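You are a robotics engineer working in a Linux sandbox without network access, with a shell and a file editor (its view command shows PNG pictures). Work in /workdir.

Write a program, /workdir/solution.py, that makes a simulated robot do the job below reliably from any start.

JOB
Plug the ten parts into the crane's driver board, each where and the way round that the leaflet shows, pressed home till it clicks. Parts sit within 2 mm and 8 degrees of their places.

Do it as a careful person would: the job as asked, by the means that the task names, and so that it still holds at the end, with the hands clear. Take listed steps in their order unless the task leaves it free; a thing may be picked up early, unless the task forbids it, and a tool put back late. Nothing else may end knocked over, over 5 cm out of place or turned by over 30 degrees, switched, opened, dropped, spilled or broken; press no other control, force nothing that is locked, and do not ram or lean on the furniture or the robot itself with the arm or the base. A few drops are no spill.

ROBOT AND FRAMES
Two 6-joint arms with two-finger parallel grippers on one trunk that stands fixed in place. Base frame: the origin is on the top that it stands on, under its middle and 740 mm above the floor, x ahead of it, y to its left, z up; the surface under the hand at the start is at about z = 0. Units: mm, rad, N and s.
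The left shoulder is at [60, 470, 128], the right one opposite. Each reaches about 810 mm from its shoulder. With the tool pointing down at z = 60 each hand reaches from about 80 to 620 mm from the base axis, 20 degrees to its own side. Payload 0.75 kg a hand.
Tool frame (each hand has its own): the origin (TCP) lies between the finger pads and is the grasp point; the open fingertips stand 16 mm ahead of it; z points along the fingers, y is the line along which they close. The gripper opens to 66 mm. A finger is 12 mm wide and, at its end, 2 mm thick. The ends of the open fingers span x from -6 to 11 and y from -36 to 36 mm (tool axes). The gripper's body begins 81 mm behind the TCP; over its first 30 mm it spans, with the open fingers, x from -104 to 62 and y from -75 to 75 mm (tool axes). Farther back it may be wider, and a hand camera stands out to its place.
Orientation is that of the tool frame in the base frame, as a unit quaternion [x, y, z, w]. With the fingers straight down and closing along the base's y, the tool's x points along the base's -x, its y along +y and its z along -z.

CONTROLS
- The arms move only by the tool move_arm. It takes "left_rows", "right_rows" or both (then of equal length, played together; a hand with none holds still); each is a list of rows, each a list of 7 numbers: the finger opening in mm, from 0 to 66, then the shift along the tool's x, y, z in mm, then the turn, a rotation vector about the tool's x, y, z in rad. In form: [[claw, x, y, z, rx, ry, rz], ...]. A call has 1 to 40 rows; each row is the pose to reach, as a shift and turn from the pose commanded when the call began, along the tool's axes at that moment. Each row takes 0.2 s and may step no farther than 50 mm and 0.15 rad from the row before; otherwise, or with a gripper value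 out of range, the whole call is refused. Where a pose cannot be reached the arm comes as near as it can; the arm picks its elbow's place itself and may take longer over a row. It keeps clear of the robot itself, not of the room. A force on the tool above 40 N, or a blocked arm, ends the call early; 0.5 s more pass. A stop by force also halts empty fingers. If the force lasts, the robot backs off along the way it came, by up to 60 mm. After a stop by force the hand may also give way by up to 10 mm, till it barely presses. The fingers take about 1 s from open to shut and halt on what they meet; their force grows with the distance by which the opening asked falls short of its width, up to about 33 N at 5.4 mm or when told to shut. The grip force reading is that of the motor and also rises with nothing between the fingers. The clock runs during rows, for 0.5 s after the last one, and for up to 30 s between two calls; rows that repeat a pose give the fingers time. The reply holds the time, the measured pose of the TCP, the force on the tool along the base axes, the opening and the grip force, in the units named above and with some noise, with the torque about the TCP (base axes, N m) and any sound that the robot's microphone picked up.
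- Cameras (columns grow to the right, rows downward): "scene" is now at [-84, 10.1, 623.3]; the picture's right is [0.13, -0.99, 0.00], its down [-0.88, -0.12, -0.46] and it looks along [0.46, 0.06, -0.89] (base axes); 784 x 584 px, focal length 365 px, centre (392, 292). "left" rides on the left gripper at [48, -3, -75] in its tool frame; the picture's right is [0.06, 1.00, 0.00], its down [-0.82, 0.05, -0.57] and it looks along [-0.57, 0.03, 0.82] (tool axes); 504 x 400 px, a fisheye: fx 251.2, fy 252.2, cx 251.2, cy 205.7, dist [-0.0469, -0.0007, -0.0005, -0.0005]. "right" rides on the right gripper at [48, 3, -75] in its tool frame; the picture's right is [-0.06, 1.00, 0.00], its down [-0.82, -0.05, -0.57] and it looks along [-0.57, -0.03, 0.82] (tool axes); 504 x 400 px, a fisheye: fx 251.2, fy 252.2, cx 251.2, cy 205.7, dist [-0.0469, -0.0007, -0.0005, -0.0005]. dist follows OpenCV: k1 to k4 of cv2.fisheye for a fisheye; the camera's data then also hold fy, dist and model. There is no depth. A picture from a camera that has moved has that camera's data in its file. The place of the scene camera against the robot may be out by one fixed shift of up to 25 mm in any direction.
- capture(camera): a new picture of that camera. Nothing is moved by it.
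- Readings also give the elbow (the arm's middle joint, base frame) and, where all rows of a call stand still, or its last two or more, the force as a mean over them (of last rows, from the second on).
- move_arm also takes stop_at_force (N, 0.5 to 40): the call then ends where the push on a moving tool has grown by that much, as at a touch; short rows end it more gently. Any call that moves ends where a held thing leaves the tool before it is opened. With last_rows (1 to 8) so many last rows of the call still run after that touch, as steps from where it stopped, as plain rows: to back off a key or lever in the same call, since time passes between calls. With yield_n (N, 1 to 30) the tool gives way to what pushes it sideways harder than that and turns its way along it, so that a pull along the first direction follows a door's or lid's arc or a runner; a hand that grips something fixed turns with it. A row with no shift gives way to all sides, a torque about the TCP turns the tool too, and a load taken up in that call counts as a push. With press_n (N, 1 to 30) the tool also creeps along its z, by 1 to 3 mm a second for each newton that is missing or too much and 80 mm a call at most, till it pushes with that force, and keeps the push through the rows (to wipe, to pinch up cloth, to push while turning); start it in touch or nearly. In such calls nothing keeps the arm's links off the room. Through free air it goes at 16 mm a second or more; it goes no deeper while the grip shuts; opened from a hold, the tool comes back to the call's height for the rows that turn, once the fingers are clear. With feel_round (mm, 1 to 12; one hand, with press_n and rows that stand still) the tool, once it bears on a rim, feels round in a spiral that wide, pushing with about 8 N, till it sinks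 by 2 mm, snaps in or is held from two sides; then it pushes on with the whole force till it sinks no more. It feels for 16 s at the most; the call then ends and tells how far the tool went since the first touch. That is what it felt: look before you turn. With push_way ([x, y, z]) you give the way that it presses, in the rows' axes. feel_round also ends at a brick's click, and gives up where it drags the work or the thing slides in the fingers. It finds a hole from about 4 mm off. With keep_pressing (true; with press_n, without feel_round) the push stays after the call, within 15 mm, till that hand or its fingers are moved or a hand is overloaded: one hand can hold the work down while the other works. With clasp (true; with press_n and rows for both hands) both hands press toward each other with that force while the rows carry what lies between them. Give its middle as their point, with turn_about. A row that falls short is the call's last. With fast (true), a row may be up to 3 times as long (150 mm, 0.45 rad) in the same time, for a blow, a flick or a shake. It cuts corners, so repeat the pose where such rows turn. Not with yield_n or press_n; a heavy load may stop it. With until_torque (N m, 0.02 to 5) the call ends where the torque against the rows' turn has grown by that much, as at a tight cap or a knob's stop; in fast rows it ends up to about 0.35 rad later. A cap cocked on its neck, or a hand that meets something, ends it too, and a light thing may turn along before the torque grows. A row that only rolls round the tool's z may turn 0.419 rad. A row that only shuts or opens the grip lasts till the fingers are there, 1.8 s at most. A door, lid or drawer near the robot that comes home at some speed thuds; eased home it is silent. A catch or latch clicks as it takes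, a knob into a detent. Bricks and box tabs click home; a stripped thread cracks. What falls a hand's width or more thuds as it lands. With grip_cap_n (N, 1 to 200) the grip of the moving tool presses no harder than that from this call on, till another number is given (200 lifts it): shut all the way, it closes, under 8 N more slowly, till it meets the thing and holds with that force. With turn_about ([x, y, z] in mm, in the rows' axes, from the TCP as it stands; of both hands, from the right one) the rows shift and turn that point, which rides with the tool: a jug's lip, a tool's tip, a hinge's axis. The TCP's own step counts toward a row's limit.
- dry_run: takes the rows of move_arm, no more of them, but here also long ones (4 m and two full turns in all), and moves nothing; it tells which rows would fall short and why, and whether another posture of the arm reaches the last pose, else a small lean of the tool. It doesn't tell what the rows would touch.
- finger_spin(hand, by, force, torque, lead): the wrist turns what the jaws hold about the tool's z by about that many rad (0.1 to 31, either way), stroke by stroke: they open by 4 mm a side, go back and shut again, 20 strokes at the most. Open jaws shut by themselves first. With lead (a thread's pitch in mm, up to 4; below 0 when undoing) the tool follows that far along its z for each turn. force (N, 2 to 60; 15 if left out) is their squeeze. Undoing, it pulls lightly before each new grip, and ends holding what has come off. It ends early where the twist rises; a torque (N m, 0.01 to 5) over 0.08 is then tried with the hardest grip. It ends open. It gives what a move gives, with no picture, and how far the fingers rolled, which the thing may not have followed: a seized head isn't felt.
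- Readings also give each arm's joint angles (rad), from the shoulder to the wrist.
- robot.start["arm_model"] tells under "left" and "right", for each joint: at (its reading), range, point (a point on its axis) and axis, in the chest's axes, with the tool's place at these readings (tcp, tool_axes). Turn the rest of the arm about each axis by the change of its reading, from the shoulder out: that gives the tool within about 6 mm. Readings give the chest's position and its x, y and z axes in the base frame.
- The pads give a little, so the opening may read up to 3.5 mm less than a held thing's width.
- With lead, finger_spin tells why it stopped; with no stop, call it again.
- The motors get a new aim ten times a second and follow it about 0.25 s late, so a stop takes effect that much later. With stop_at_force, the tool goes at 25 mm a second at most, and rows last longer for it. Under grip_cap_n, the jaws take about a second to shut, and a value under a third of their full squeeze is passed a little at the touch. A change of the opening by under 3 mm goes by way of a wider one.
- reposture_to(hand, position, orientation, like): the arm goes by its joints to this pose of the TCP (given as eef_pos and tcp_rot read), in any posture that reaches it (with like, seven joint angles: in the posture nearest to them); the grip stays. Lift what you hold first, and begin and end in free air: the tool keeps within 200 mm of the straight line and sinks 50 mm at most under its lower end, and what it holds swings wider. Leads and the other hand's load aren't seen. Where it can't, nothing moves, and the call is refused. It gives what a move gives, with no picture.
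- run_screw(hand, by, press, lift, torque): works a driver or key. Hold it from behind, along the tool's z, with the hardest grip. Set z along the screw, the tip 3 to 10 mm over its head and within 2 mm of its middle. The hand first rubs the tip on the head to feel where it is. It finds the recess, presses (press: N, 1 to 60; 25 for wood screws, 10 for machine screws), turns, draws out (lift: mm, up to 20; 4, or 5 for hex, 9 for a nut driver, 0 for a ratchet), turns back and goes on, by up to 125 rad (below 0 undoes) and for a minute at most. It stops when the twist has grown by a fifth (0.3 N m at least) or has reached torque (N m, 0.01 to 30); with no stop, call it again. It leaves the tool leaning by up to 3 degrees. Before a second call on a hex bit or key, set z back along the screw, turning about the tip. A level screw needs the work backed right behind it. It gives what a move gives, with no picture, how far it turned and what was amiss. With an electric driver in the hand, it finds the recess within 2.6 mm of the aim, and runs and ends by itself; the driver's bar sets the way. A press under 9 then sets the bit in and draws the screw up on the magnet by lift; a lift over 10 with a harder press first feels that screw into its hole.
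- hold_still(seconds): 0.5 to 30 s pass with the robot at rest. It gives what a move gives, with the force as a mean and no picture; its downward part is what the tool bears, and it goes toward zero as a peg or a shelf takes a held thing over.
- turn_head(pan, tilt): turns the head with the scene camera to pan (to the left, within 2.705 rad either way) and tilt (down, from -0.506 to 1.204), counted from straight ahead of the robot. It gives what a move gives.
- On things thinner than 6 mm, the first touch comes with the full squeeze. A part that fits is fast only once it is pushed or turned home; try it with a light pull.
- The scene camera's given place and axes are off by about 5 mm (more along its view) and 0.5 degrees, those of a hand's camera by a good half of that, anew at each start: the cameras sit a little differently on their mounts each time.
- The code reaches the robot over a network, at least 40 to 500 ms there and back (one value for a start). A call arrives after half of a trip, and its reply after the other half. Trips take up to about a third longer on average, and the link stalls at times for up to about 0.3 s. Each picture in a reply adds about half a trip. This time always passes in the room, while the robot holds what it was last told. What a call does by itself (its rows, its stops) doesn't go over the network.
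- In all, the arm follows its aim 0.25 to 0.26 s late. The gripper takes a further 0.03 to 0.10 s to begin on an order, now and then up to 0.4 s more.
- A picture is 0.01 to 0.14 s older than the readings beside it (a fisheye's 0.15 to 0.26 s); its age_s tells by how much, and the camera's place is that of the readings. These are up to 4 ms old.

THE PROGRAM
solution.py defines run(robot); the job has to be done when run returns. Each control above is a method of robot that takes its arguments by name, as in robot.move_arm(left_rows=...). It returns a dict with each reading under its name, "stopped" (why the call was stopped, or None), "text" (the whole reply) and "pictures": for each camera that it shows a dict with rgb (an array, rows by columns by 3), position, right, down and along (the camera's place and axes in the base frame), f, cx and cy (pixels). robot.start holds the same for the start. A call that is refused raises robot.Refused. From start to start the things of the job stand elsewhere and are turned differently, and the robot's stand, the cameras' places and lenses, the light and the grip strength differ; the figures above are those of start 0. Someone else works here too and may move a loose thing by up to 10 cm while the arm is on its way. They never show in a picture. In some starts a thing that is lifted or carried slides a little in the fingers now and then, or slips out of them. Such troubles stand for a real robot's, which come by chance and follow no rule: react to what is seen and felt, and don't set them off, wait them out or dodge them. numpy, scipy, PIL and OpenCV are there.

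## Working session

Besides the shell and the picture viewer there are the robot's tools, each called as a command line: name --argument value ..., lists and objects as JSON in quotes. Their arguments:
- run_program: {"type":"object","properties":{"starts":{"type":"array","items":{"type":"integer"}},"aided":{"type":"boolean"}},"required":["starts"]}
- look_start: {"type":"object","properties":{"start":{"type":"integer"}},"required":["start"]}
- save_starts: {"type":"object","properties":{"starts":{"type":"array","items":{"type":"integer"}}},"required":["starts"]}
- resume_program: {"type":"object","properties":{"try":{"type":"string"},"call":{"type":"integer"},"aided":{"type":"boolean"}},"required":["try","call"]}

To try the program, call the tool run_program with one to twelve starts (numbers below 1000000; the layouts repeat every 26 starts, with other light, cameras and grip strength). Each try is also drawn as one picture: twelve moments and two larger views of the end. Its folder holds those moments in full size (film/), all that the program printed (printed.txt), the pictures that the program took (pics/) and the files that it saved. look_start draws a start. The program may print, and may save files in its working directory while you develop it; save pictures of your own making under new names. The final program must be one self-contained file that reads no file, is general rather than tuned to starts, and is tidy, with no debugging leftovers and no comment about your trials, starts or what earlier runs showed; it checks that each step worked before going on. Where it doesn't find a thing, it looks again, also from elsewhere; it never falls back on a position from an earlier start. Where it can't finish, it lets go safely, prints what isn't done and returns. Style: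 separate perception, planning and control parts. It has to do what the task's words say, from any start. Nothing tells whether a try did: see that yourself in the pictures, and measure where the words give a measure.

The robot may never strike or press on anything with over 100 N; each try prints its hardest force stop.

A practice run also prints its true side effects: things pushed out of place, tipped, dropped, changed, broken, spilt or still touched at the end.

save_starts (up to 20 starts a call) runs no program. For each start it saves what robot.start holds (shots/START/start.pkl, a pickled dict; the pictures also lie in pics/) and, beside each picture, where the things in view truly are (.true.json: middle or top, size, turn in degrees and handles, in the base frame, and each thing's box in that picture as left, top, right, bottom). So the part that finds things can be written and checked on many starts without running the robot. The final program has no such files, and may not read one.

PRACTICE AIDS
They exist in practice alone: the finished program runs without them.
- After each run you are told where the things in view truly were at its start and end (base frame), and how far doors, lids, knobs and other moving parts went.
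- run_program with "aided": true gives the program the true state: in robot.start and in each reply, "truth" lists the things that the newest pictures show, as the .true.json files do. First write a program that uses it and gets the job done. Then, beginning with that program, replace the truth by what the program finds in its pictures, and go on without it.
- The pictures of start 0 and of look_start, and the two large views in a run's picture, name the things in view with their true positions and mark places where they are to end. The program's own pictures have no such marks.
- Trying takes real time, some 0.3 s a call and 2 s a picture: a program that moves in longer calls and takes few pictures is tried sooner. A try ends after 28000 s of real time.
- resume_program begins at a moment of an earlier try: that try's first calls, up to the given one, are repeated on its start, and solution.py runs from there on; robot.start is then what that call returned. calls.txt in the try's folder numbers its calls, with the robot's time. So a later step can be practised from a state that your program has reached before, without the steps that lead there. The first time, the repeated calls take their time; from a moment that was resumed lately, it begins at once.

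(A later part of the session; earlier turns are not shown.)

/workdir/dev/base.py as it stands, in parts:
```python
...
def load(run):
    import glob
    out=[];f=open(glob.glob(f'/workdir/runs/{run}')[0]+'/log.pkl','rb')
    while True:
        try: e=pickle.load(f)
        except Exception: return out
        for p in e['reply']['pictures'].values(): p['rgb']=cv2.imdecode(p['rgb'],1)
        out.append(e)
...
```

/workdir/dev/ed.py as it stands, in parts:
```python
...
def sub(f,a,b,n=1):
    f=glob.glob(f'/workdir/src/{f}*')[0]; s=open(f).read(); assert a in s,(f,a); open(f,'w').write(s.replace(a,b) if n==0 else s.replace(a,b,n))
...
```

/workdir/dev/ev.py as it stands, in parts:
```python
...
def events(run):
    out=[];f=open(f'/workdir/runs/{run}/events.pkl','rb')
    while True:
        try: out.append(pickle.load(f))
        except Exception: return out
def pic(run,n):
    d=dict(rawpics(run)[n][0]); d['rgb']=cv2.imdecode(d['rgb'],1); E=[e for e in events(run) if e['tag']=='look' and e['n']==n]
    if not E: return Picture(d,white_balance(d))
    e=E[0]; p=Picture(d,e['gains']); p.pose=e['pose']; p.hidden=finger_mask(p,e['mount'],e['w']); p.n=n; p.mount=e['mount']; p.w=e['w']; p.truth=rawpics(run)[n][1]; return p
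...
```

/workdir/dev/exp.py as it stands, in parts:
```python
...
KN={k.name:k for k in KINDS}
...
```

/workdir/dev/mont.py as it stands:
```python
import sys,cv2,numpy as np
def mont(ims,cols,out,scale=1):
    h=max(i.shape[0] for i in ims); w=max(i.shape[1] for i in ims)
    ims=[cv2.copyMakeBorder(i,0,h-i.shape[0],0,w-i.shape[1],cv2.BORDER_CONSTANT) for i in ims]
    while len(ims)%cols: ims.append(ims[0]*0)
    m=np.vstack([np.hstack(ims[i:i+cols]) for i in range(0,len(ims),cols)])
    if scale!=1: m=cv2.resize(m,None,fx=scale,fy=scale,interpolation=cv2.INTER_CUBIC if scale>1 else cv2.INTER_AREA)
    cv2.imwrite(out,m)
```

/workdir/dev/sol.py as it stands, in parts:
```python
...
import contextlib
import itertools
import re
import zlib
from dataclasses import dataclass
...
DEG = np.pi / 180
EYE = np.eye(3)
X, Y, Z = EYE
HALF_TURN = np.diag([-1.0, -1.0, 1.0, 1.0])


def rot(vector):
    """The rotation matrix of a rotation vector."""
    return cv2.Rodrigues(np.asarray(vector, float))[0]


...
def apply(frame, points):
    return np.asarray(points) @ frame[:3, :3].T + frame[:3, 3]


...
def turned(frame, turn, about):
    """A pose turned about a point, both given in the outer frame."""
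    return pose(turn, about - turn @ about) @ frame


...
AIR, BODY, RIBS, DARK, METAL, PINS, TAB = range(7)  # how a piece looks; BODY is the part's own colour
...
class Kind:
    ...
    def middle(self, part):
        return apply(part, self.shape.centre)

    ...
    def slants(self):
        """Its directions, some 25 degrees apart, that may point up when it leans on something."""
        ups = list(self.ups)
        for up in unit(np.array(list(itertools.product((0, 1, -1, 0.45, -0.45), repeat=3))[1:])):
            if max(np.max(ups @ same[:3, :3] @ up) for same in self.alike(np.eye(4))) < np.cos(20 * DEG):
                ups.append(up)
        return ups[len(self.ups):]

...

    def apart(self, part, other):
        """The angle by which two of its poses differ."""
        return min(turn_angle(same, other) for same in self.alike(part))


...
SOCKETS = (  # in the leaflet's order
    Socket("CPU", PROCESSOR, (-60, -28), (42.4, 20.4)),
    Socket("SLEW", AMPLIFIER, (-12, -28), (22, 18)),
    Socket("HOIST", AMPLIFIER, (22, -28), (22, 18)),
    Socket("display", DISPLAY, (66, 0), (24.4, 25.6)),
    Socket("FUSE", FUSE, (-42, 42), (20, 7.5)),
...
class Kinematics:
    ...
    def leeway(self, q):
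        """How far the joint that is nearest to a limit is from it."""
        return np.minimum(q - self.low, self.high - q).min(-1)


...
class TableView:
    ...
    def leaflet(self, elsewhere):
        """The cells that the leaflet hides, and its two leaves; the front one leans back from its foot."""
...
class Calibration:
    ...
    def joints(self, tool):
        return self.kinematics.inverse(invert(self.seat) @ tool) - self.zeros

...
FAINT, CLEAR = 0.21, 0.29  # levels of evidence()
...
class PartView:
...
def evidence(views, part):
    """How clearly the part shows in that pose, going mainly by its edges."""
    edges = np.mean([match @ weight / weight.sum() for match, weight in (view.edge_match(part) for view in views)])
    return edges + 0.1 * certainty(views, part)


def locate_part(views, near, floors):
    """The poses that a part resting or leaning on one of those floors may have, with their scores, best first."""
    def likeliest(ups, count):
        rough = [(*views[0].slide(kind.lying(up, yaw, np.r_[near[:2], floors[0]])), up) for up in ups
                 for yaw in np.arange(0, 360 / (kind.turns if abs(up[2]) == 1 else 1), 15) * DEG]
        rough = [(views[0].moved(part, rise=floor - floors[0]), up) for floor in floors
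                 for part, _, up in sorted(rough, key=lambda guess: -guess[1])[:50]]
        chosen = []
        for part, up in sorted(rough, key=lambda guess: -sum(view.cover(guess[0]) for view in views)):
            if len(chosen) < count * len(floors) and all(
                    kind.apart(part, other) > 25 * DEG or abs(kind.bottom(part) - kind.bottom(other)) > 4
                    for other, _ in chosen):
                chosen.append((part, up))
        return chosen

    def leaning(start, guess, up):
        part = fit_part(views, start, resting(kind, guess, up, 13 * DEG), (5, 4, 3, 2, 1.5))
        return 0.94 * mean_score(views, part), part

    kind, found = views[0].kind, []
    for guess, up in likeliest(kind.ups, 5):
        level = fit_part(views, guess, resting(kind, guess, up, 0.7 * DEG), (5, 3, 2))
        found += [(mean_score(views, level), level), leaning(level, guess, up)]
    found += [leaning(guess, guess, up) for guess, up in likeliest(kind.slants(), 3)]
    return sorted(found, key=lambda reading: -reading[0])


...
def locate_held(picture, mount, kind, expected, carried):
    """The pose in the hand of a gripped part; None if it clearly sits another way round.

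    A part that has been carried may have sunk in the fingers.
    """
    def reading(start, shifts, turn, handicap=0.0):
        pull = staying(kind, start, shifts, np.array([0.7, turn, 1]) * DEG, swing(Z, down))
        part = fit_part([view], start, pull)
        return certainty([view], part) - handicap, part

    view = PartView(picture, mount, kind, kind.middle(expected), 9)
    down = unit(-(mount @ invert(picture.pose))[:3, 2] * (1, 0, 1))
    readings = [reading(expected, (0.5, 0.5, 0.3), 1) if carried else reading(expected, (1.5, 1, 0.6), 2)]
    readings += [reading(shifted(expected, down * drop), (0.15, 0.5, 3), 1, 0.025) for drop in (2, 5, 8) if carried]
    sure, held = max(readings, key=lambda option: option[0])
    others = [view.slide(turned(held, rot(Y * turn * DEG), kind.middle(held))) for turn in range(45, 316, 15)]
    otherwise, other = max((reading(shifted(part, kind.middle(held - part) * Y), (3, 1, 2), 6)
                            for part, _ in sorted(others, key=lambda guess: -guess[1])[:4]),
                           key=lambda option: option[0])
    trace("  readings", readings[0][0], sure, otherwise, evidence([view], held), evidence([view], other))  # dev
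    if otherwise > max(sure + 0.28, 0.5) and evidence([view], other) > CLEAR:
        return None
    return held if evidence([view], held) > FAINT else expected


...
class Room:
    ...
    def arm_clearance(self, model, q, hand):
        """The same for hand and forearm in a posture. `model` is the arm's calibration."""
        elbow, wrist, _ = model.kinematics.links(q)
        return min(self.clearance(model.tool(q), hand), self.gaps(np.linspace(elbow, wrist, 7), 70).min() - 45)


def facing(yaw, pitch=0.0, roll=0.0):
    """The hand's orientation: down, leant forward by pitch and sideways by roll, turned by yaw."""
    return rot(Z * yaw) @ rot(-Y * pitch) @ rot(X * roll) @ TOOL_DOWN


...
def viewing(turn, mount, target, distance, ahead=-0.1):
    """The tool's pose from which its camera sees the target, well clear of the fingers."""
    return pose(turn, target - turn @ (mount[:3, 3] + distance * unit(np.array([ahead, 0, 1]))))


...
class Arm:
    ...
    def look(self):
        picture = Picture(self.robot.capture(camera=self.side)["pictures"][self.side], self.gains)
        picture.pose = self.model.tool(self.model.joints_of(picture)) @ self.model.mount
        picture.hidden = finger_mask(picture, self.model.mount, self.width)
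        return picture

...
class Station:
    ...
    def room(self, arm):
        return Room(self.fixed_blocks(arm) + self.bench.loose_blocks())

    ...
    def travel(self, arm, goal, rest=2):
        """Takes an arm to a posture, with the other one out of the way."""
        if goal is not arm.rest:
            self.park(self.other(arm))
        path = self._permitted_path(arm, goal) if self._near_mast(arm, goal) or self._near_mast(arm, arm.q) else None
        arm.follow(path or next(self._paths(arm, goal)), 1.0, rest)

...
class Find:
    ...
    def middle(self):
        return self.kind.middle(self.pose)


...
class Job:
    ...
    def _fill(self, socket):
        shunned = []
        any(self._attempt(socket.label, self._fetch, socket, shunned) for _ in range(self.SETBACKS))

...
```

View /tmp/a.png

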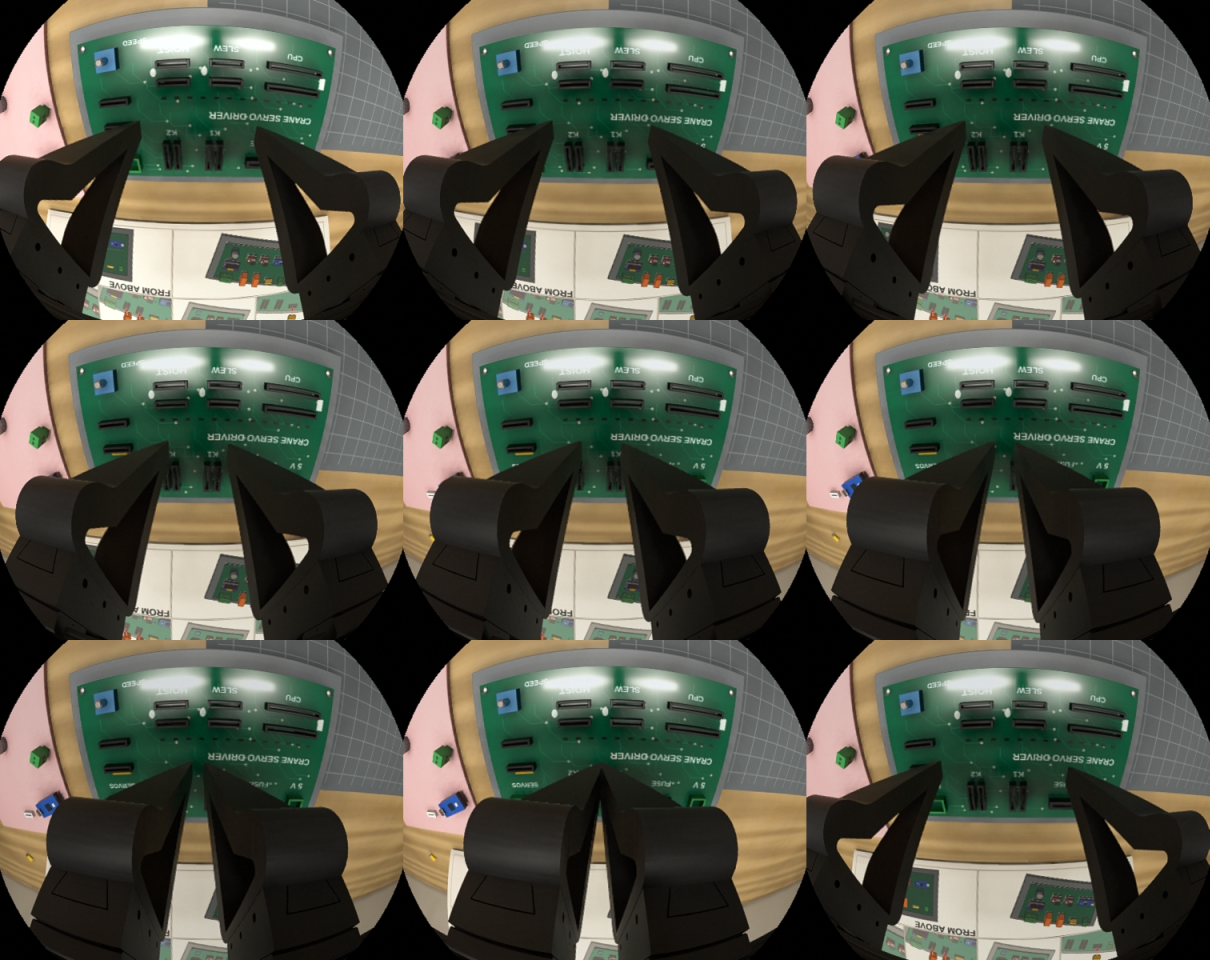

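```bash
cd /workdir && ls runs/020_start28/state_* ; cat dev/hooks.py | head -30; cat >> dev/hooks.py <<'E'

def closeups(job):
    import sol, numpy as np
    from sol import pose, facing, viewing, DEG, Z, apply
    job._fill(sol.SOCKETS[-1])
    st=job.station; arm=job.arms['left']; b=job.bench
    arm.opening=66
    for at in ((-50,0,10),(50,0,10)):
        t=apply(b.board,at)
        st.travel(arm,arm.model.joints(viewing(facing(0,0),arm.model.mount,t,170,-0.3))); arm.look()
    fr,lo,hi=b.leaflet[0]
    print(fr.round(2),lo,hi)
    c=apply(fr,(lo+hi)/2)
    for dy in (90,0,-90):
      for dz in (-45,30):
        t=c+np.array([dz*0.6,dy,dz])
        tool=viewing(facing(0,75*DEG),arm.model.mount,t,175,-0.35)
        q=arm.model.joints(tool)
        print(st.room(arm).arm_clearance(arm.model,q,sol.OPEN_HAND), arm.kinematics.leeway(q))
        if st.room(arm).arm_clearance(arm.model,q,sol.OPEN_HAND)>0 and arm.kinematics.leeway(q)>-0.1:
            st.travel(arm,q); arm.look()
E
./mk "resume='020',hook=__import__('hooks').closeups"
```

```text
runs/020_start28/state_137.pkl
runs/020_start28/state_175.pkl
runs/020_start28/state_213.pkl
runs/020_start28/state_292.pkl
runs/020_start28/state_356.pkl
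runs/020_start28/state_36.pkl
runs/020_start28/state_389.pkl
runs/020_start28/state_453.pkl
runs/020_start28/state_518.pkl
runs/020_start28/state_73.pkl
import sol,numpy as np
from sol import *
def resync(job):
    S=job.station; a=S.arms['left']; r=S.robot
    S.catch_up()
    def rep(tag):
        sol.trace(tag,((a.q-a.rest)*1e3).round(1))
    def cycle(tag):
        for k in range(2):
            a.bias[:]=0; a.follow([a.rest+np.array([-.1,-.1,.1,.1,.1,.1])]); a.bias[:]=0; a.follow([a.rest],1,2); rep(tag)
    cycle('before')
    # spoil the tracked aim on purpose
    r.move_arm(left_rows=[[66,5,3,-4,0.01,0.01,0.02]])
    cycle('spoilt')
    aim=a._aim_for(a.q,0); T=a.kinematics.forward(aim); q=a.q
    x=r.reposture_to(hand='left',position=T[:3,3].tolist(),orientation=Rotation.from_matrix(T[:3,:3]).as_quat().tolist(),like=list(map(float,r.hold_still(seconds=0.5)['left_joint angles'])))
    sol.trace(x['text'],x['stopped']); a._read(x); a.aim=aim; sol.trace('moved',((a.q-q)*1e3).round(1))
    cycle('resynced')
```

resume_program --try "020_start28" --call 518

```text
start 28: the program ran to its end; ended at 894 s after 45 calls; force stops 0; side effects: none; picture: runs/022_start28/film.png
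truly, at the start (base frame, mm): processor module middle [405.0, -48.0, 15.0], turned 14.0 degrees; amplifier module middle [194.0, 35.0, 12.0], turned -147.0 degrees; amplifier module middle [220.0, -165.0, 12.0], turned -168.0 degrees; display module middle [126.0, -93.0, 8.0], turned -142.0 degrees; plug-in relay middle [265.0, -189.0, 20.0], turned 33.0 degrees; plug-in relay middle [393.0, -143.0, 20.0], turned -89.0 degrees; flat fuse middle [242.0, -31.0, 6.0], turned -165.0 degrees; short terminal plug middle [412.0, -237.0, 11.0], turned 16.0 degrees; long terminal plug middle [310.0, 20.0, 17.0], turned -151.0 degrees; speed knob middle [306.0, -30.0, 14.0], turned 79.0 degrees; blue club t-shirt middle [305.0, -365.0, 31.0], its own corners (two of the hem, then the upper outer ends) [[301.0, -361.0, 31.0], [307.0, -379.0, 1.0], [326.0, -308.0, 1.0], [361.0, -459.0, 1.0]], the middle of its top edge [374.0, -369.0, 2.0], 19% lying open; socketed circuit board middle [360.0, 175.0, 17.0], turned -90.0 degrees; antistatic parts board middle [360.0, -85.0, 6.0], turned -90.0 degrees; leaflet middle [605.0, 100.0, 133.0], turned -94.0 degrees
truly, at the end (base frame, mm): processor module middle [332.0, 236.0, 29.0], turned -90.0 degrees; amplifier module middle [332.0, 153.0, 32.0], turned -90.0 degrees; amplifier module middle [332.0, 187.0, 32.0], turned -90.0 degrees; display module middle [360.0, 109.0, 28.0], turned -90.0 degrees; plug-in relay middle [396.0, 181.0, 34.0], turned 90.0 degrees; plug-in relay middle [396.0, 149.0, 34.0], turned 90.0 degrees; flat fuse middle [402.0, 217.0, 30.0], turned 90.0 degrees; short terminal plug middle [402.0, 251.0, 31.0], turned 90.0 degrees; long terminal plug middle [404.0, 107.0, 31.0], turned -90.0 degrees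; speed knob middle [318.0, 107.0, 34.0], turned 108.0 degrees; leaflet middle [605.0, 100.0, 133.0], turned -94.0 degrees; blue club t-shirt middle [305.0, -365.0, 31.0], its own corners (two of the hem, then the upper outer ends) [[301.0, -361.0, 31.0], [307.0, -379.0, 1.0], [326.0, -308.0, 1.0], [361.0, -459.0, 1.0]], the middle of its top edge [374.0, -369.0, 2.0], 19% lying open; antistatic parts board middle [360.0, -85.0, 6.0], turned -90.0 degrees; socketed circuit board middle [360.0, 175.0, 17.0], turned -90.0 degrees
[[  0.84   0.08   0.54 495.86]
 [ -0.07   1.    -0.04 -39.02]
 [ -0.54   0.     0.84   0.  ]
 [  0.     0.     0.     1.  ]] [  0.   -61.25   0.  ] [ 40.   351.99 330.  ]
-2.113242468051836 0.48189451056123245
25.0 0.4617071784014541
3.6622172375511797 0.5510709342855455
25.0 0.5572421011928386
25.0 0.33543331699650414
25.0 0.36803181194408296
seated 10 cpu 3
```

```bash
cd /workdir && ls runs/022_start28/pics | grep png | tr '\n' ' '; cat > /tmp/m.py <<'E'
import sys,cv2,glob
sys.path.insert(0,'/workdir/dev')
from mont import mont
F=sorted(glob.glob('/workdir/runs/022_start28/pics/*_left.png'))[-7:]
mont([cv2.imread(f)[::-1,::-1][130:400,60:444] for f in F[:2]+F[2:6]],2,'/tmp/a.png',1.9)
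E
python3 /tmp/m.py
```

```text
569_left.png 572_scene.png 574_left.png 576_left.png 578_left.png 585_left.png 588_left.png 602_left.png 604_left.png 606_left.png 608_left.png 610_left.png 612_left.png 614_left.png 616_left.png 
```

View /tmp/a.png

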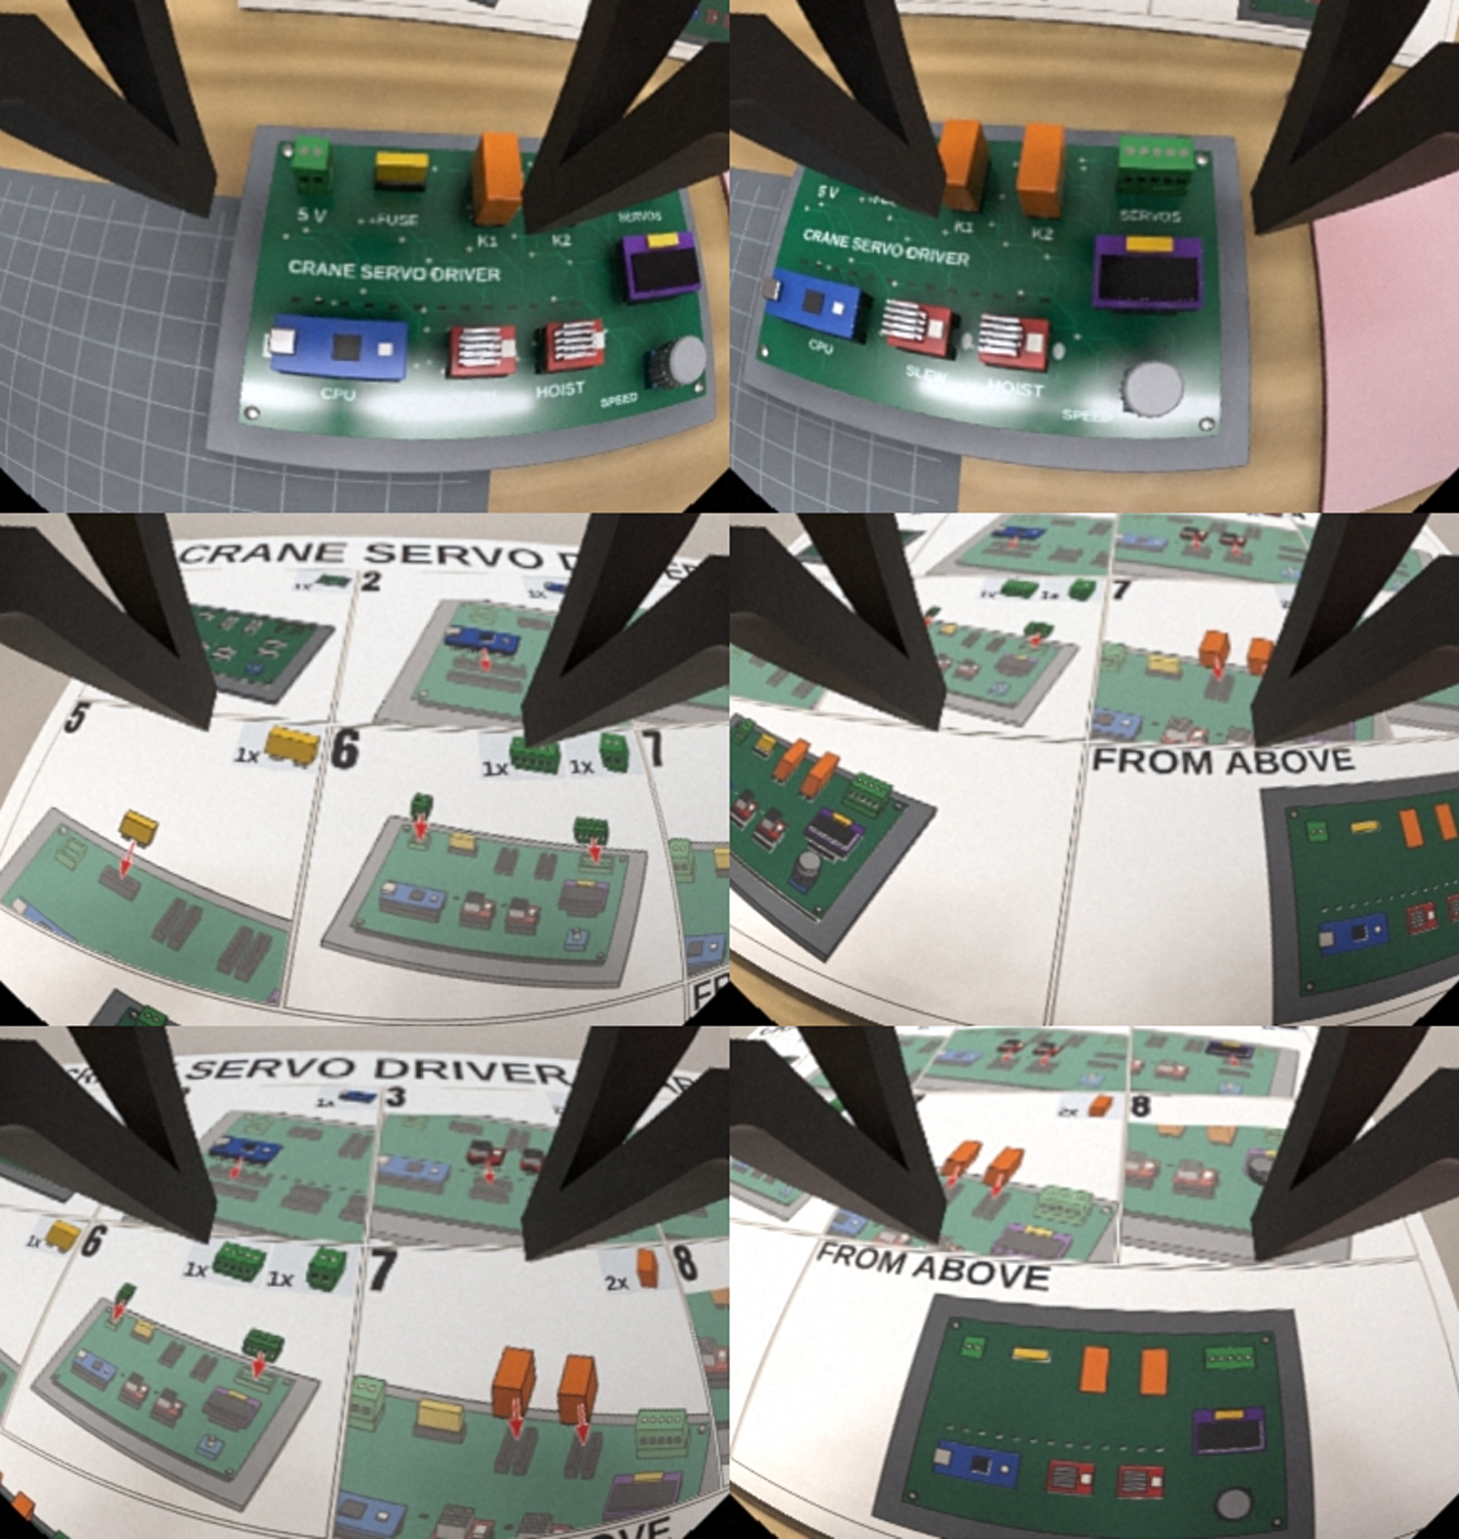

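```bash
cd /workdir; for r in 020_start47 020_start67 020_start33 020_start36; do echo "== $r"; grep -n "PRINT" runs/$r/trace.txt; done; for r in 020_start47 020_start67; do for n in $(grep PRINT runs/$r/trace.txt | cut -d' ' -f1); do echo "-- $r $n"; ./tr $r $((n-22)) $((n+18)); done; done
```

```text
== 020_start47
300:391 498s PRINT 5 V: the short terminal plug does not sit in the fingers as it should
== 020_start67
374:481 736s PRINT SPEED: the speed knob does not sit in the fingers as it should
407:529 817s PRINT SPEED: the speed knob does not sit in the fingers as it should
== 020_start33
146:202 313s PRINT HOIST: the amplifier module is not where it was
== 020_start36
131:182 290s PRINT FUSE: the flat fuse is no longer where it was seen
-- 020_start47 391
370 476s dry 1 [263 -359 200] every row is in reach
372 479s dry 1 [209 14.0 83] every row is in reach
373 479s dry 1 [209 14.0 83] every row is in reach
376 483s dry 1 [213 18.7 83] every row is in reach
377 483s dry 1 [213 18.7 83] every row is in reach
379 486s examine short terminal plug left [206 18.0 10.4] [207 20.3 11.0] [0.00 -0.00 1.00] 0.48 0.33
380 486s dry 1 [199 16.6 25.9] every row is in reach
381 486s dry 1 [199 16.6 71] every row is in reach
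381 486s plan left final [-0.00 -0.00 1.00] w 14 along [-0.00 -0.00 -1.00] [0.00 0.00 -1.00]
382 486s dry 1 [207 17.3 57] every row is in reach
384 491s hover [-0.13 0.34 -0.01] 0.50 0.57
389 497s at grasp [-0.21 0.23 -0.82] 0.80 28
391 498s   readings 0.53 0.53 0.83 0.40 0.38
391 498s held 12.9 None
391 498s PRINT 5 V: the short terminal plug does not sit in the fingers as it should
394 501s dry 1 [207 17.5 57] every row is in reach
399 507s put [0.03 -1.34 0.00]
402 509s dry 1 [281 372 150] every row is in reach
405 512s dry 1 [215 10.0 80] every row is in reach
406 512s dry 1 [215 10.0 80] every row is in reach
409 517s dry 1 [213 16.7 80] every row is in reach
-- 020_start67 481
460 703s peck [0.00 0.00] [-0.23 -0.50 -2.91] 0
466 710s seat [0.05 -0.28 1.11] 0.83 1.03 1.03
466 710s ===== SPEED cpu 56
472 719s examine speed knob right [236 -174 8.0] [228 -178 9.8] [-0.00 0.00 -1.00] 0.41 0.09
472 719s plan right [270 20.0 15.3] [0.00 1.00 0.00] w 19 along [-0.00 -0.77 0.64] [-0.01 -0.76 -0.64]
474 728s hover [-0.18 1.44 0.06] 0.21 0.45
479 735s at grasp [0.53 -0.43 0.84] -0.78 33
481 736s   readings 0.50 0.50 0.83 0.21 0.42
481 736s held 17.8 None
481 736s PRINT SPEED: the speed knob does not sit in the fingers as it should
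488 746s put [0.40 -0.13 0.26]
496 761s examine speed knob right [234 -174 8.0] [227 -178 9.7] [-0.00 0.00 -1.00] 0.39 0.09
496 761s plan right [270 20.0 15.3] [0.00 1.00 0.00] w 19 along [-0.00 -0.64 0.77] [-0.00 -0.64 -0.77]
498 766s hover [-0.14 -0.12 0.04] 0.03 0.47
-- 020_start67 529
512 787s put [0.37 0.90 -0.22]
519 801s examine speed knob left [274 18.0 15.3] [270 21.6 15.7] [1.00 -0.00 0.00] 0.44 0.28
519 801s plan left [270 20.0 13.9] [-0.00 0.00 1.00] w 19 along [-0.64 -0.00 -0.77] [-0.67 -0.38 -0.64]
521 808s hover [-0.43 0.06 0.07] 0.17 0.34
527 816s at grasp [0.04 0.28 -0.82] 0.53 33
529 817s   readings 0.25 0.25 0.67 0.34 0.30
529 817s held 17.8 None
529 817s PRINT SPEED: the speed knob does not sit in the fingers as it should
536 827s put [-0.24 0.09 0.00]
544 842s examine speed knob left [268 10.0 8.0] [270 21.3 15.6] [1.00 0.00 0.00] 0.47 0.28
544 842s plan left [248 -42.0 13.9] [-0.00 0.00 1.00] w 19 along [-0.77 0.00 -0.64] [-0.55 -0.33 -0.77]
546 848s hover [0.17 -0.87 0.03] 0.37 0.46
```

```bash
cd /workdir && ./py dev/ev.py 020_start47:384-391 020_start67:474-481,521-529,500-506,550-556; cat dev/heldt.py
```

```text
from ev import *
import sol,collections
last=[]; sol.trace=lambda t,*a,**k: last.append(a); S=collections.defaultdict(list); np.set_printoptions(precision=2,suppress=True)
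for r in sorted(glob.glob('/workdir/runs/'+sys.argv[1])):
    run=r.split('/')[-1]; prev=None
    for e in events(run):
        if e['tag']=='held':
            k=KN[e['kind']]; first=prev=='at grasp'; exp=squared(k,e['expected']) if first else held
            h=locate_held(pic(run,e['look']),e['mount'],k,exp,not first); a,s,c=last[-1]; S[k.name].append((s,c-s)); held=exp if h is None else h
            if s!=a or s<.3 or c>s+.15: print(run[4:],e['n'],k.name[:6],'first' if first else '',np.array([a,s,c]),k.middle(held-exp))
        if e['tag'] in('held','at grasp'): prev=e['tag']
for k in S: print(k,np.percentile(np.array(S[k])[:,0],[0,10,50]),np.sort(np.array(S[k])[:,1])[-5:])
```

View /tmp/a.png

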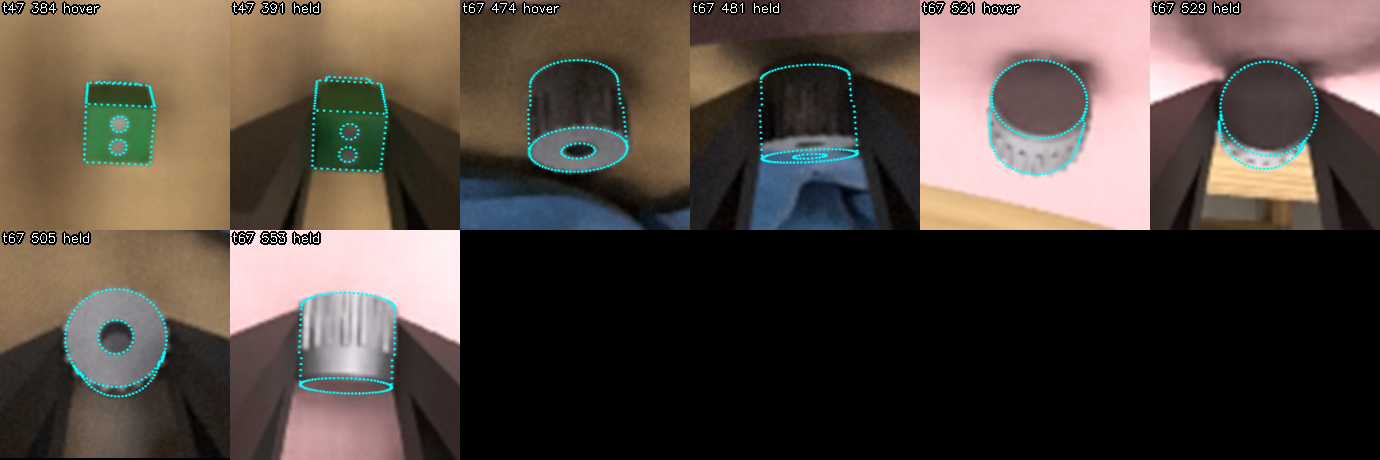

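```bash
cd /workdir && cat > dev/heldt2.py <<'E'
from ev import *
import sol,collections
last=[]; sol.trace=lambda t,*a,**k: last.append(a); np.set_printoptions(precision=2,suppress=True)
rows=[]
for r in sorted(glob.glob('/workdir/runs/'+sys.argv[1])):
    run=r.split('/')[-1]
    for e in events(run):
        if e['tag']=='held' and 'carried' in e:
            k=KN[e['kind']]; p=pic(run,e['look'])
            h=locate_held(p,e['mount'],k,e['expected'],e['carried']); a=last[-1]
            rows.append((run,e['n'],k.name,0,*a))
            if not e['carried']:
                ex=e['expected']
                for t in (90,180):
                    w=turned(ex,rot(Y*t*DEG),k.middle(ex))
                    if k.apart(w,ex)<0.5: continue
                    locate_held(p,e['mount'],k,w,False); rows.append((run,e['n'],k.name,t,*last[-1]))
pickle.dump(rows,open('/tmp/held.pkl','wb'))
E
time ./py dev/heldt2.py '0[12][90]_*'; cat > /tmp/h.py <<'E'
import pickle,numpy as np
R=pickle.load(open('/tmp/held.pkl','rb'))
A=np.array([r[3:] for r in R],float); K=np.array([r[2] for r in R])
t,_,sure,oth,eh,eo=A.T
rules={'now':(oth>np.maximum(sure+.28,.5))&(eo>.29),
'+ev':(oth>np.maximum(sure+.28,.5))&(eo>np.maximum(.29,eh)),
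'+ev.05':(oth>np.maximum(sure+.2,.5))&(eo>np.maximum(.29,eh+.05)),
'+ev.1':(oth>np.maximum(sure+.15,.4))&(eo>np.maximum(.29,eh+.1))}
for n,m in rules.items():
    print(n,'false',m[t==0].sum(),'/',(t==0).sum(),'caught',m[t>0].mean().round(2),{k[:5]:round(m[(t>0)&(K==k)].mean(),2) for k in sorted(set(K))})
for r,m in zip(R,(t==0)&((oth>sure+.15)|(eo>eh+.03))):
    if m: print(r[:3],np.round(r[5:],2))
E
python3 /tmp/h.py
```

```text
now false 3 / 631 caught 0.74 {'ampli': np.float64(0.76), 'displ': np.float64(0.97), 'flat ': np.float64(0.74), 'long ': np.float64(0.65), 'plug-': np.float64(0.46), 'proce': np.float64(1.0), 'short': np.float64(0.76), 'speed': np.float64(0.89)}
+ev false 1 / 631 caught 0.74 {'ampli': np.float64(0.76), 'displ': np.float64(0.97), 'flat ': np.float64(0.74), 'long ': np.float64(0.65), 'plug-': np.float64(0.46), 'proce': np.float64(1.0), 'short': np.float64(0.76), 'speed': np.float64(0.89)}
+ev.05 false 1 / 631 caught 0.87 {'ampli': np.float64(0.76), 'displ': np.float64(0.97), 'flat ': np.float64(0.78), 'long ': np.float64(0.86), 'plug-': np.float64(0.89), 'proce': np.float64(1.0), 'short': np.float64(0.88), 'speed': np.float64(0.93)}
+ev.1 false 3 / 631 caught 0.9 {'ampli': np.float64(0.87), 'displ': np.float64(0.97), 'flat ': np.float64(0.78), 'long ': np.float64(0.9), 'plug-': np.float64(0.95), 'proce': np.float64(1.0), 'short': np.float64(0.9), 'speed': np.float64(0.78)}
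('019_start1', 439, 'plug-in relay') [0.96 1.   0.52 0.6 ]
('019_start21', 415, 'short terminal plug') [0.4  0.6  0.41 0.32]
('019_start21', 446, 'short terminal plug') [0.64 0.91 0.42 0.39]
('019_start23', 272, 'flat fuse') [0.86 0.89 0.48 0.56]
('019_start24', 509, 'plug-in relay') [0.68 0.86 0.48 0.76]
('019_start30', 293, 'flat fuse') [0.18 0.56 0.33 0.28]
('019_start30', 325, 'flat fuse') [0.82 0.97 0.52 0.51]
('019_start30', 501, 'speed knob') [-0.16  0.18  0.24  0.19]
('019_start41', 265, 'flat fuse') [0.76 0.89 0.39 0.42]
('019_start41', 477, 'speed knob') [0.2  0.65 0.27 0.25]
('019_start42', 161, 'amplifier module') [-0.16  0.06  0.06  0.13]
('019_start42', 204, 'amplifier module') [0.44 0.34 0.39 0.42]
('020_start33', 337, 'flat fuse') [0.1  0.41 0.35 0.21]
('020_start38', 189, 'flat fuse') [0.   0.19 0.44 0.32]
('020_start38', 240, 'short terminal plug') [0.52 0.75 0.4  0.29]
('020_start46', 212, 'flat fuse') [0.66 0.84 0.2  0.32]
('020_start46', 238, 'flat fuse') [1.08 1.13 0.55 0.59]
('020_start46', 340, 'long terminal plug') [0.68 0.7  0.51 0.6 ]
('020_start47', 391, 'short terminal plug') [0.53 0.83 0.4  0.38]
('020_start67', 332, 'long terminal plug') [0.42 0.6  0.17 0.27]
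('020_start67', 359, 'long terminal plug') [0.63 0.73 0.24 0.34]
('020_start67', 481, 'speed knob') [0.5  0.83 0.21 0.42]
('020_start67', 529, 'speed knob') [0.25 0.67 0.34 0.3 ]
real	1m56.418s
user	1m55.567s
sys	0m0.684s
```

```bash
cd /workdir && ./py dev/ev.py 019_start24:500-512 020_start46:203-214 020_start67:324-334,350-362; ./tr 019_start24 500 530; ./tr 020_start67 322 375 | grep -v dry
```

```text
500 727s dry 1 [204 -30.8 70] every row is in reach
500 727s plan right [200 -32.0 14.0] [-0.00 0.00 1.00] w 28 along [-0.64 -0.00 -0.77] [0.70 0.31 -0.64]
502 734s hover [0.60 -0.42 -0.06] 0.03 0.66
507 740s at grasp [0.97 -1.73 0.04] -0.72
509 742s   readings 0.68 0.68 0.86
509 742s held 26.9 [0.05 -0.68 0.33]
511 744s dry 3 [211 -31.3 56] every row is in reach
517 756s put [-0.14 -0.05 0.43]
520 758s dry 1 [280 -347 201] every row is in reach
522 761s dry 1 [199 -37.6 84] every row is in reach
523 761s dry 1 [199 -37.6 84] every row is in reach
526 766s dry 1 [203 -39.1 84] every row is in reach
527 766s dry 1 [203 -39.1 84] every row is in reach
529 770s examine plug-in relay left [198 -36.0 14.0] [199 -32.6 13.5] [0.01 0.00 1.00] 1.13 0.22
530 770s dry 1 [191 -34.3 29.1] every row is in reach
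323 490s examine long terminal plug right [442 -120 8.0] [437 -121 16.9] [0.35 -0.03 -0.94] 0.39 0.14
323 490s plan right [318 -20.0 20.1] [1.00 0.00 0.00] w 14 along [-0.77 -0.00 0.64] [0.44 -0.22 -0.87]
325 497s hover [-1.10 0.87 -0.01] 0.73 0.26
330 504s at grasp [0.23 1.06 -0.19] 0.04 28
332 506s   readings 0.42 0.42 0.60 0.17 0.27
332 506s held 13.0 [0.00 0.00 0.00]
338 519s put [0.45 0.59 4.7]
345 533s examine long terminal plug left [320 -24.0 20.1] [320 -19.5 20.2] [1.00 -0.00 0.00] 0.55 0.44
350 546s examine long terminal plug right [326 -17.5 20.2] [320 -19.5 21.1] [1.00 0.00 -0.00] 0.42 0.40
350 546s plan right [282 22.0 16.4] [-0.00 0.00 1.00] w 14 along [-0.77 -0.00 -0.64] [0.56 -0.32 -0.76]
352 552s hover [0.05 -0.22 0.00] 0.09 0.47
357 559s at grasp [0.52 -0.70 -2.04] 1.85 28
359 560s   readings 0.63 0.63 0.73 0.24 0.34
359 560s held 12.9 [1.27 0.21 0.88]
366 573s put [-0.18 0.21 -0.55]
373 587s examine long terminal plug left [280 20.0 16.4] [280 23.0 16.1] [0.00 -0.00 1.00] 0.55 0.37
373 587s plan left final [0.00 -0.00 1.00] w 14 along [-0.00 -0.00 -1.00] [0.00 0.00 -1.00]
375 592s hover [-0.25 0.36 0.06] 0.14 0.65
```

View /tmp/a.png

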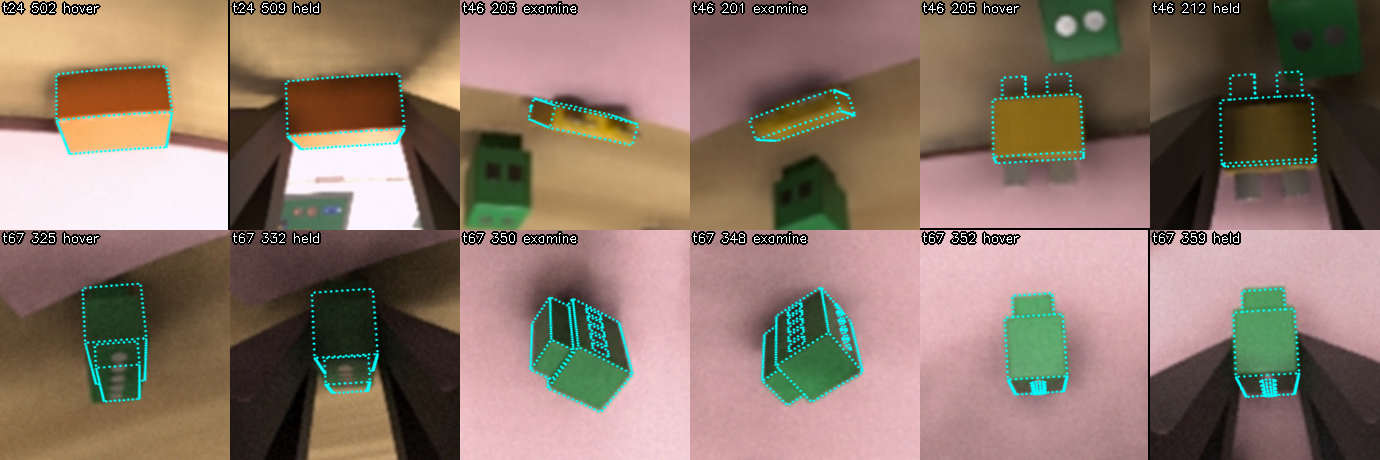

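```bash
cd /workdir && ./tr 020_start46 195 250 | grep -v dry; cat dev/refit.py; ./py dev/ev.py 020_start67:315-324
```

```text
199 305s examine flat fuse right [472 -80 8.0] [470 -80 8.8] [-0.04 0.84 -0.54] 0.44 0.05
201 311s examine flat fuse right [470 -80 8.8] [470 -80 9.0] [-0.05 0.84 -0.54] 0.45 0.05
203 315s examine flat fuse right [470 -80 9.0] [475 -81 6.1] [0.01 0.78 0.63] 0.41 0.03
203 315s plan right [300 20.0 8.3] [0.00 1.00 0.00] w 19 along [-0.00 -0.77 -0.64] [0.02 -0.01 -1.00]
205 324s hover [0.50 -0.25 -0.01] 0.31 0.45
210 331s at grasp [0.93 -0.53 1.92] -1.89 33
212 332s   readings 0.66 0.66 0.84 0.20 0.32
212 332s held 17.8 [0.00 0.00 0.00]
219 343s put [0.53 0.18 2.16]
226 358s examine flat fuse left [298 20.0 8.3] [295 21.1 8.6] [0.00 1.00 0.00] 0.55 0.13
226 358s plan left final [0.00 -0.00 1.00] w 19 along [0.00 -0.77 -0.64] [-0.64 -0.01 -0.77]
228 366s hover [-0.42 0.36 0.10] 0.19 0.66
233 372s at grasp [-0.23 -0.32 -0.66] 0.63 33
235 374s   readings 0.59 0.59 0.52 0.52 0.41
235 374s held 17.8 [-0.51 0.05 0.14]
238 382s   readings 1.08 1.08 1.13 0.55 0.59
238 382s held 17.8 [-0.03 0.03 -0.03]
243 388s peck [0.00 0.00] [-0.56 -0.38 -3.5] 0
250 397s seat [-1.06 -0.00 -0.88] 4.1 1.18 1.18
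250 397s ===== 5 V cpu 32
"""refit the examine events: ./py dev/refit.py 'glob' [kind]; prints those that change"""
from ev import *
ims=[];T=[];N=0
for r in sorted(glob.glob('/workdir/runs/'+sys.argv[1])):
    run=r.split('/')[-1]
    for e in events(run):
        if e['tag']!='examine' or (len(sys.argv)>2 and not re.search(sys.argv[2],e['kind'])): continue
        k=KN[e['kind']]; P=[pic(run,n) for n in e['views']]; place=e['a'][2]; t0=time.time()
        part,V,lead=identify_part(P,k,place,benchof(run,e['n']).floors(place)); T.append(time.time()-t0); s=min(certainty(V,part),evidence(V,part)); s0,l0=e['a'][-2:]
        d=norm(k.middle(part)-k.middle(e['part'])); a=k.apart(part,e['part'])/DEG if k is not KNOB else np.arccos(min(1,part[:3,2]@e['part'][:3,2]))/DEG; N+=1
        if max(s,s0)>.15 and (d>1.5 or a>5 or s<.33 or lead<.06 or l0<.06):
            print(run,e['n'],k.name[:9],len(P),'d %.1f a %.0f sure %.2f>%.2f lead %.2f>%.2f'%(d,a,s0,s,l0,lead),'tilt %.0f>%.0f'%(np.arccos(e['part'][2,2])/DEG,np.arccos(part[2,2])/DEG))
            if d>1.5 or a>5: ims+=[overlay(PartView(p,p.pose,k,k.middle(part),5),part,170,f"{run[9:]} {e['n']}") for p in P[:2]]
print(N,'time',np.mean(T),np.max(T))
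if ims: mont(ims[:48],8,sys.argv[3] if len(sys.argv)>3 else '/tmp/a.png')
```

View /tmp/a.png

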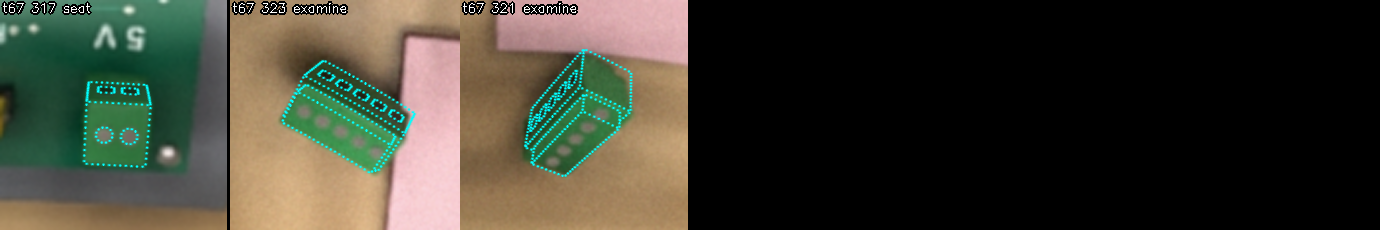

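```bash
cd /workdir && cat dev/ed.py && cat > /tmp/e.py <<'E'
import sys; sys.path.insert(0,'/workdir/dev')
from ed import *
sub('24','''    if otherwise > max(sure + 0.28, 0.5) and evidence([view], other) > CLEAR:
''','''    if otherwise > max(sure + 0.2, 0.5) and evidence([view], other) > max(CLEAR, evidence([view], held) + 0.05):
''')
sub('24','''    found += [leaning(guess, guess, up) for guess, up in likeliest(kind.slants(), 3)]
''','''    found += [leaning(guess, guess, up) for guess, up in likeliest(kind.slants(), 3)]
    found += [leaning(guess, guess, guess[2, :3]) for guess in kind.flipped(max(found, key=FIRST)[1])]
''')
sub('00','''HALF_TURN = np.diag([-1.0, -1.0, 1.0, 1.0])
''','''HALF_TURN = np.diag([-1.0, -1.0, 1.0, 1.0])
FIRST = operator.itemgetter(0)
''')
sub('00','''import itertools
''','''import itertools
import operator
''')
sub('10','''    def apart(self, part, other):
''','''    def flipped(self, part):
        """The other poses in which its body fills the same space."""
        body = max((p for p in self.shape.solids if p.look in (BODY, RIBS)), key=lambda p: np.prod(p.high - p.low))
        middle = self.shape.centre if body.round else (body.low + body.high) / 2
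        return [part @ turned(np.eye(4), rot(axis * np.pi), middle) for axis in EYE[:1 if self.turns > 1 else 3]]

    def apart(self, part, other):
''')
E
python3 /tmp/e.py; sed -i -E 's/key=lambda ([a-z]+): \1\[0\]\)/key=FIRST)/; s/key=lambda ([a-z]+): \1\[0\],/key=FIRST,/' src/*.py; grep -n "FIRST\|lambda [a-z]*: -[a-z]*\[0\])" src/*.py | cut -c1-170; time ./py dev/refit.py '0[12][90]_*' | tail -50
```

```text
import glob
def sub(f,a,b,n=1):
    f=glob.glob(f'/workdir/src/{f}*')[0]; s=open(f).read(); assert a in s,(f,a); open(f,'w').write(s.replace(a,b) if n==0 else s.replace(a,b,n))
def between(f,a,z,b):
    """replace from the start of a up to (not including) z; z=None: to the end"""
    f=glob.glob(f'/workdir/src/{f}*')[0]; s=open(f).read(); i=s.index(a); j=len(s) if z is None else s.index(z,i+1); open(f,'w').write(s[:i]+b+s[j:])
src/00_head.py:33:FIRST = operator.itemgetter(0)
src/24_parts.py:263:    found += [leaning(guess, guess, guess[2, :3]) for guess in kind.flipped(max(found, key=FIRST)[1])]
src/24_parts.py:264:    return sorted(found, key=lambda reading: -reading[0])
src/24_parts.py:330:    sure, held = max(readings, key=FIRST)
src/24_parts.py:334:                           key=FIRST)
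src/30_room.py:71:    yield from (path for _, path in sorted(tight, key=FIRST))
src/30_room.py:108:    for _, tool in sorted(options, key=FIRST):
src/42_seek.py:72:        place = max(sightings, key=FIRST, default=(0, place))[1]
Still running in the background as job /tmp/bash_jobs.1000/4d114e7bced1 (pid 7358).
```

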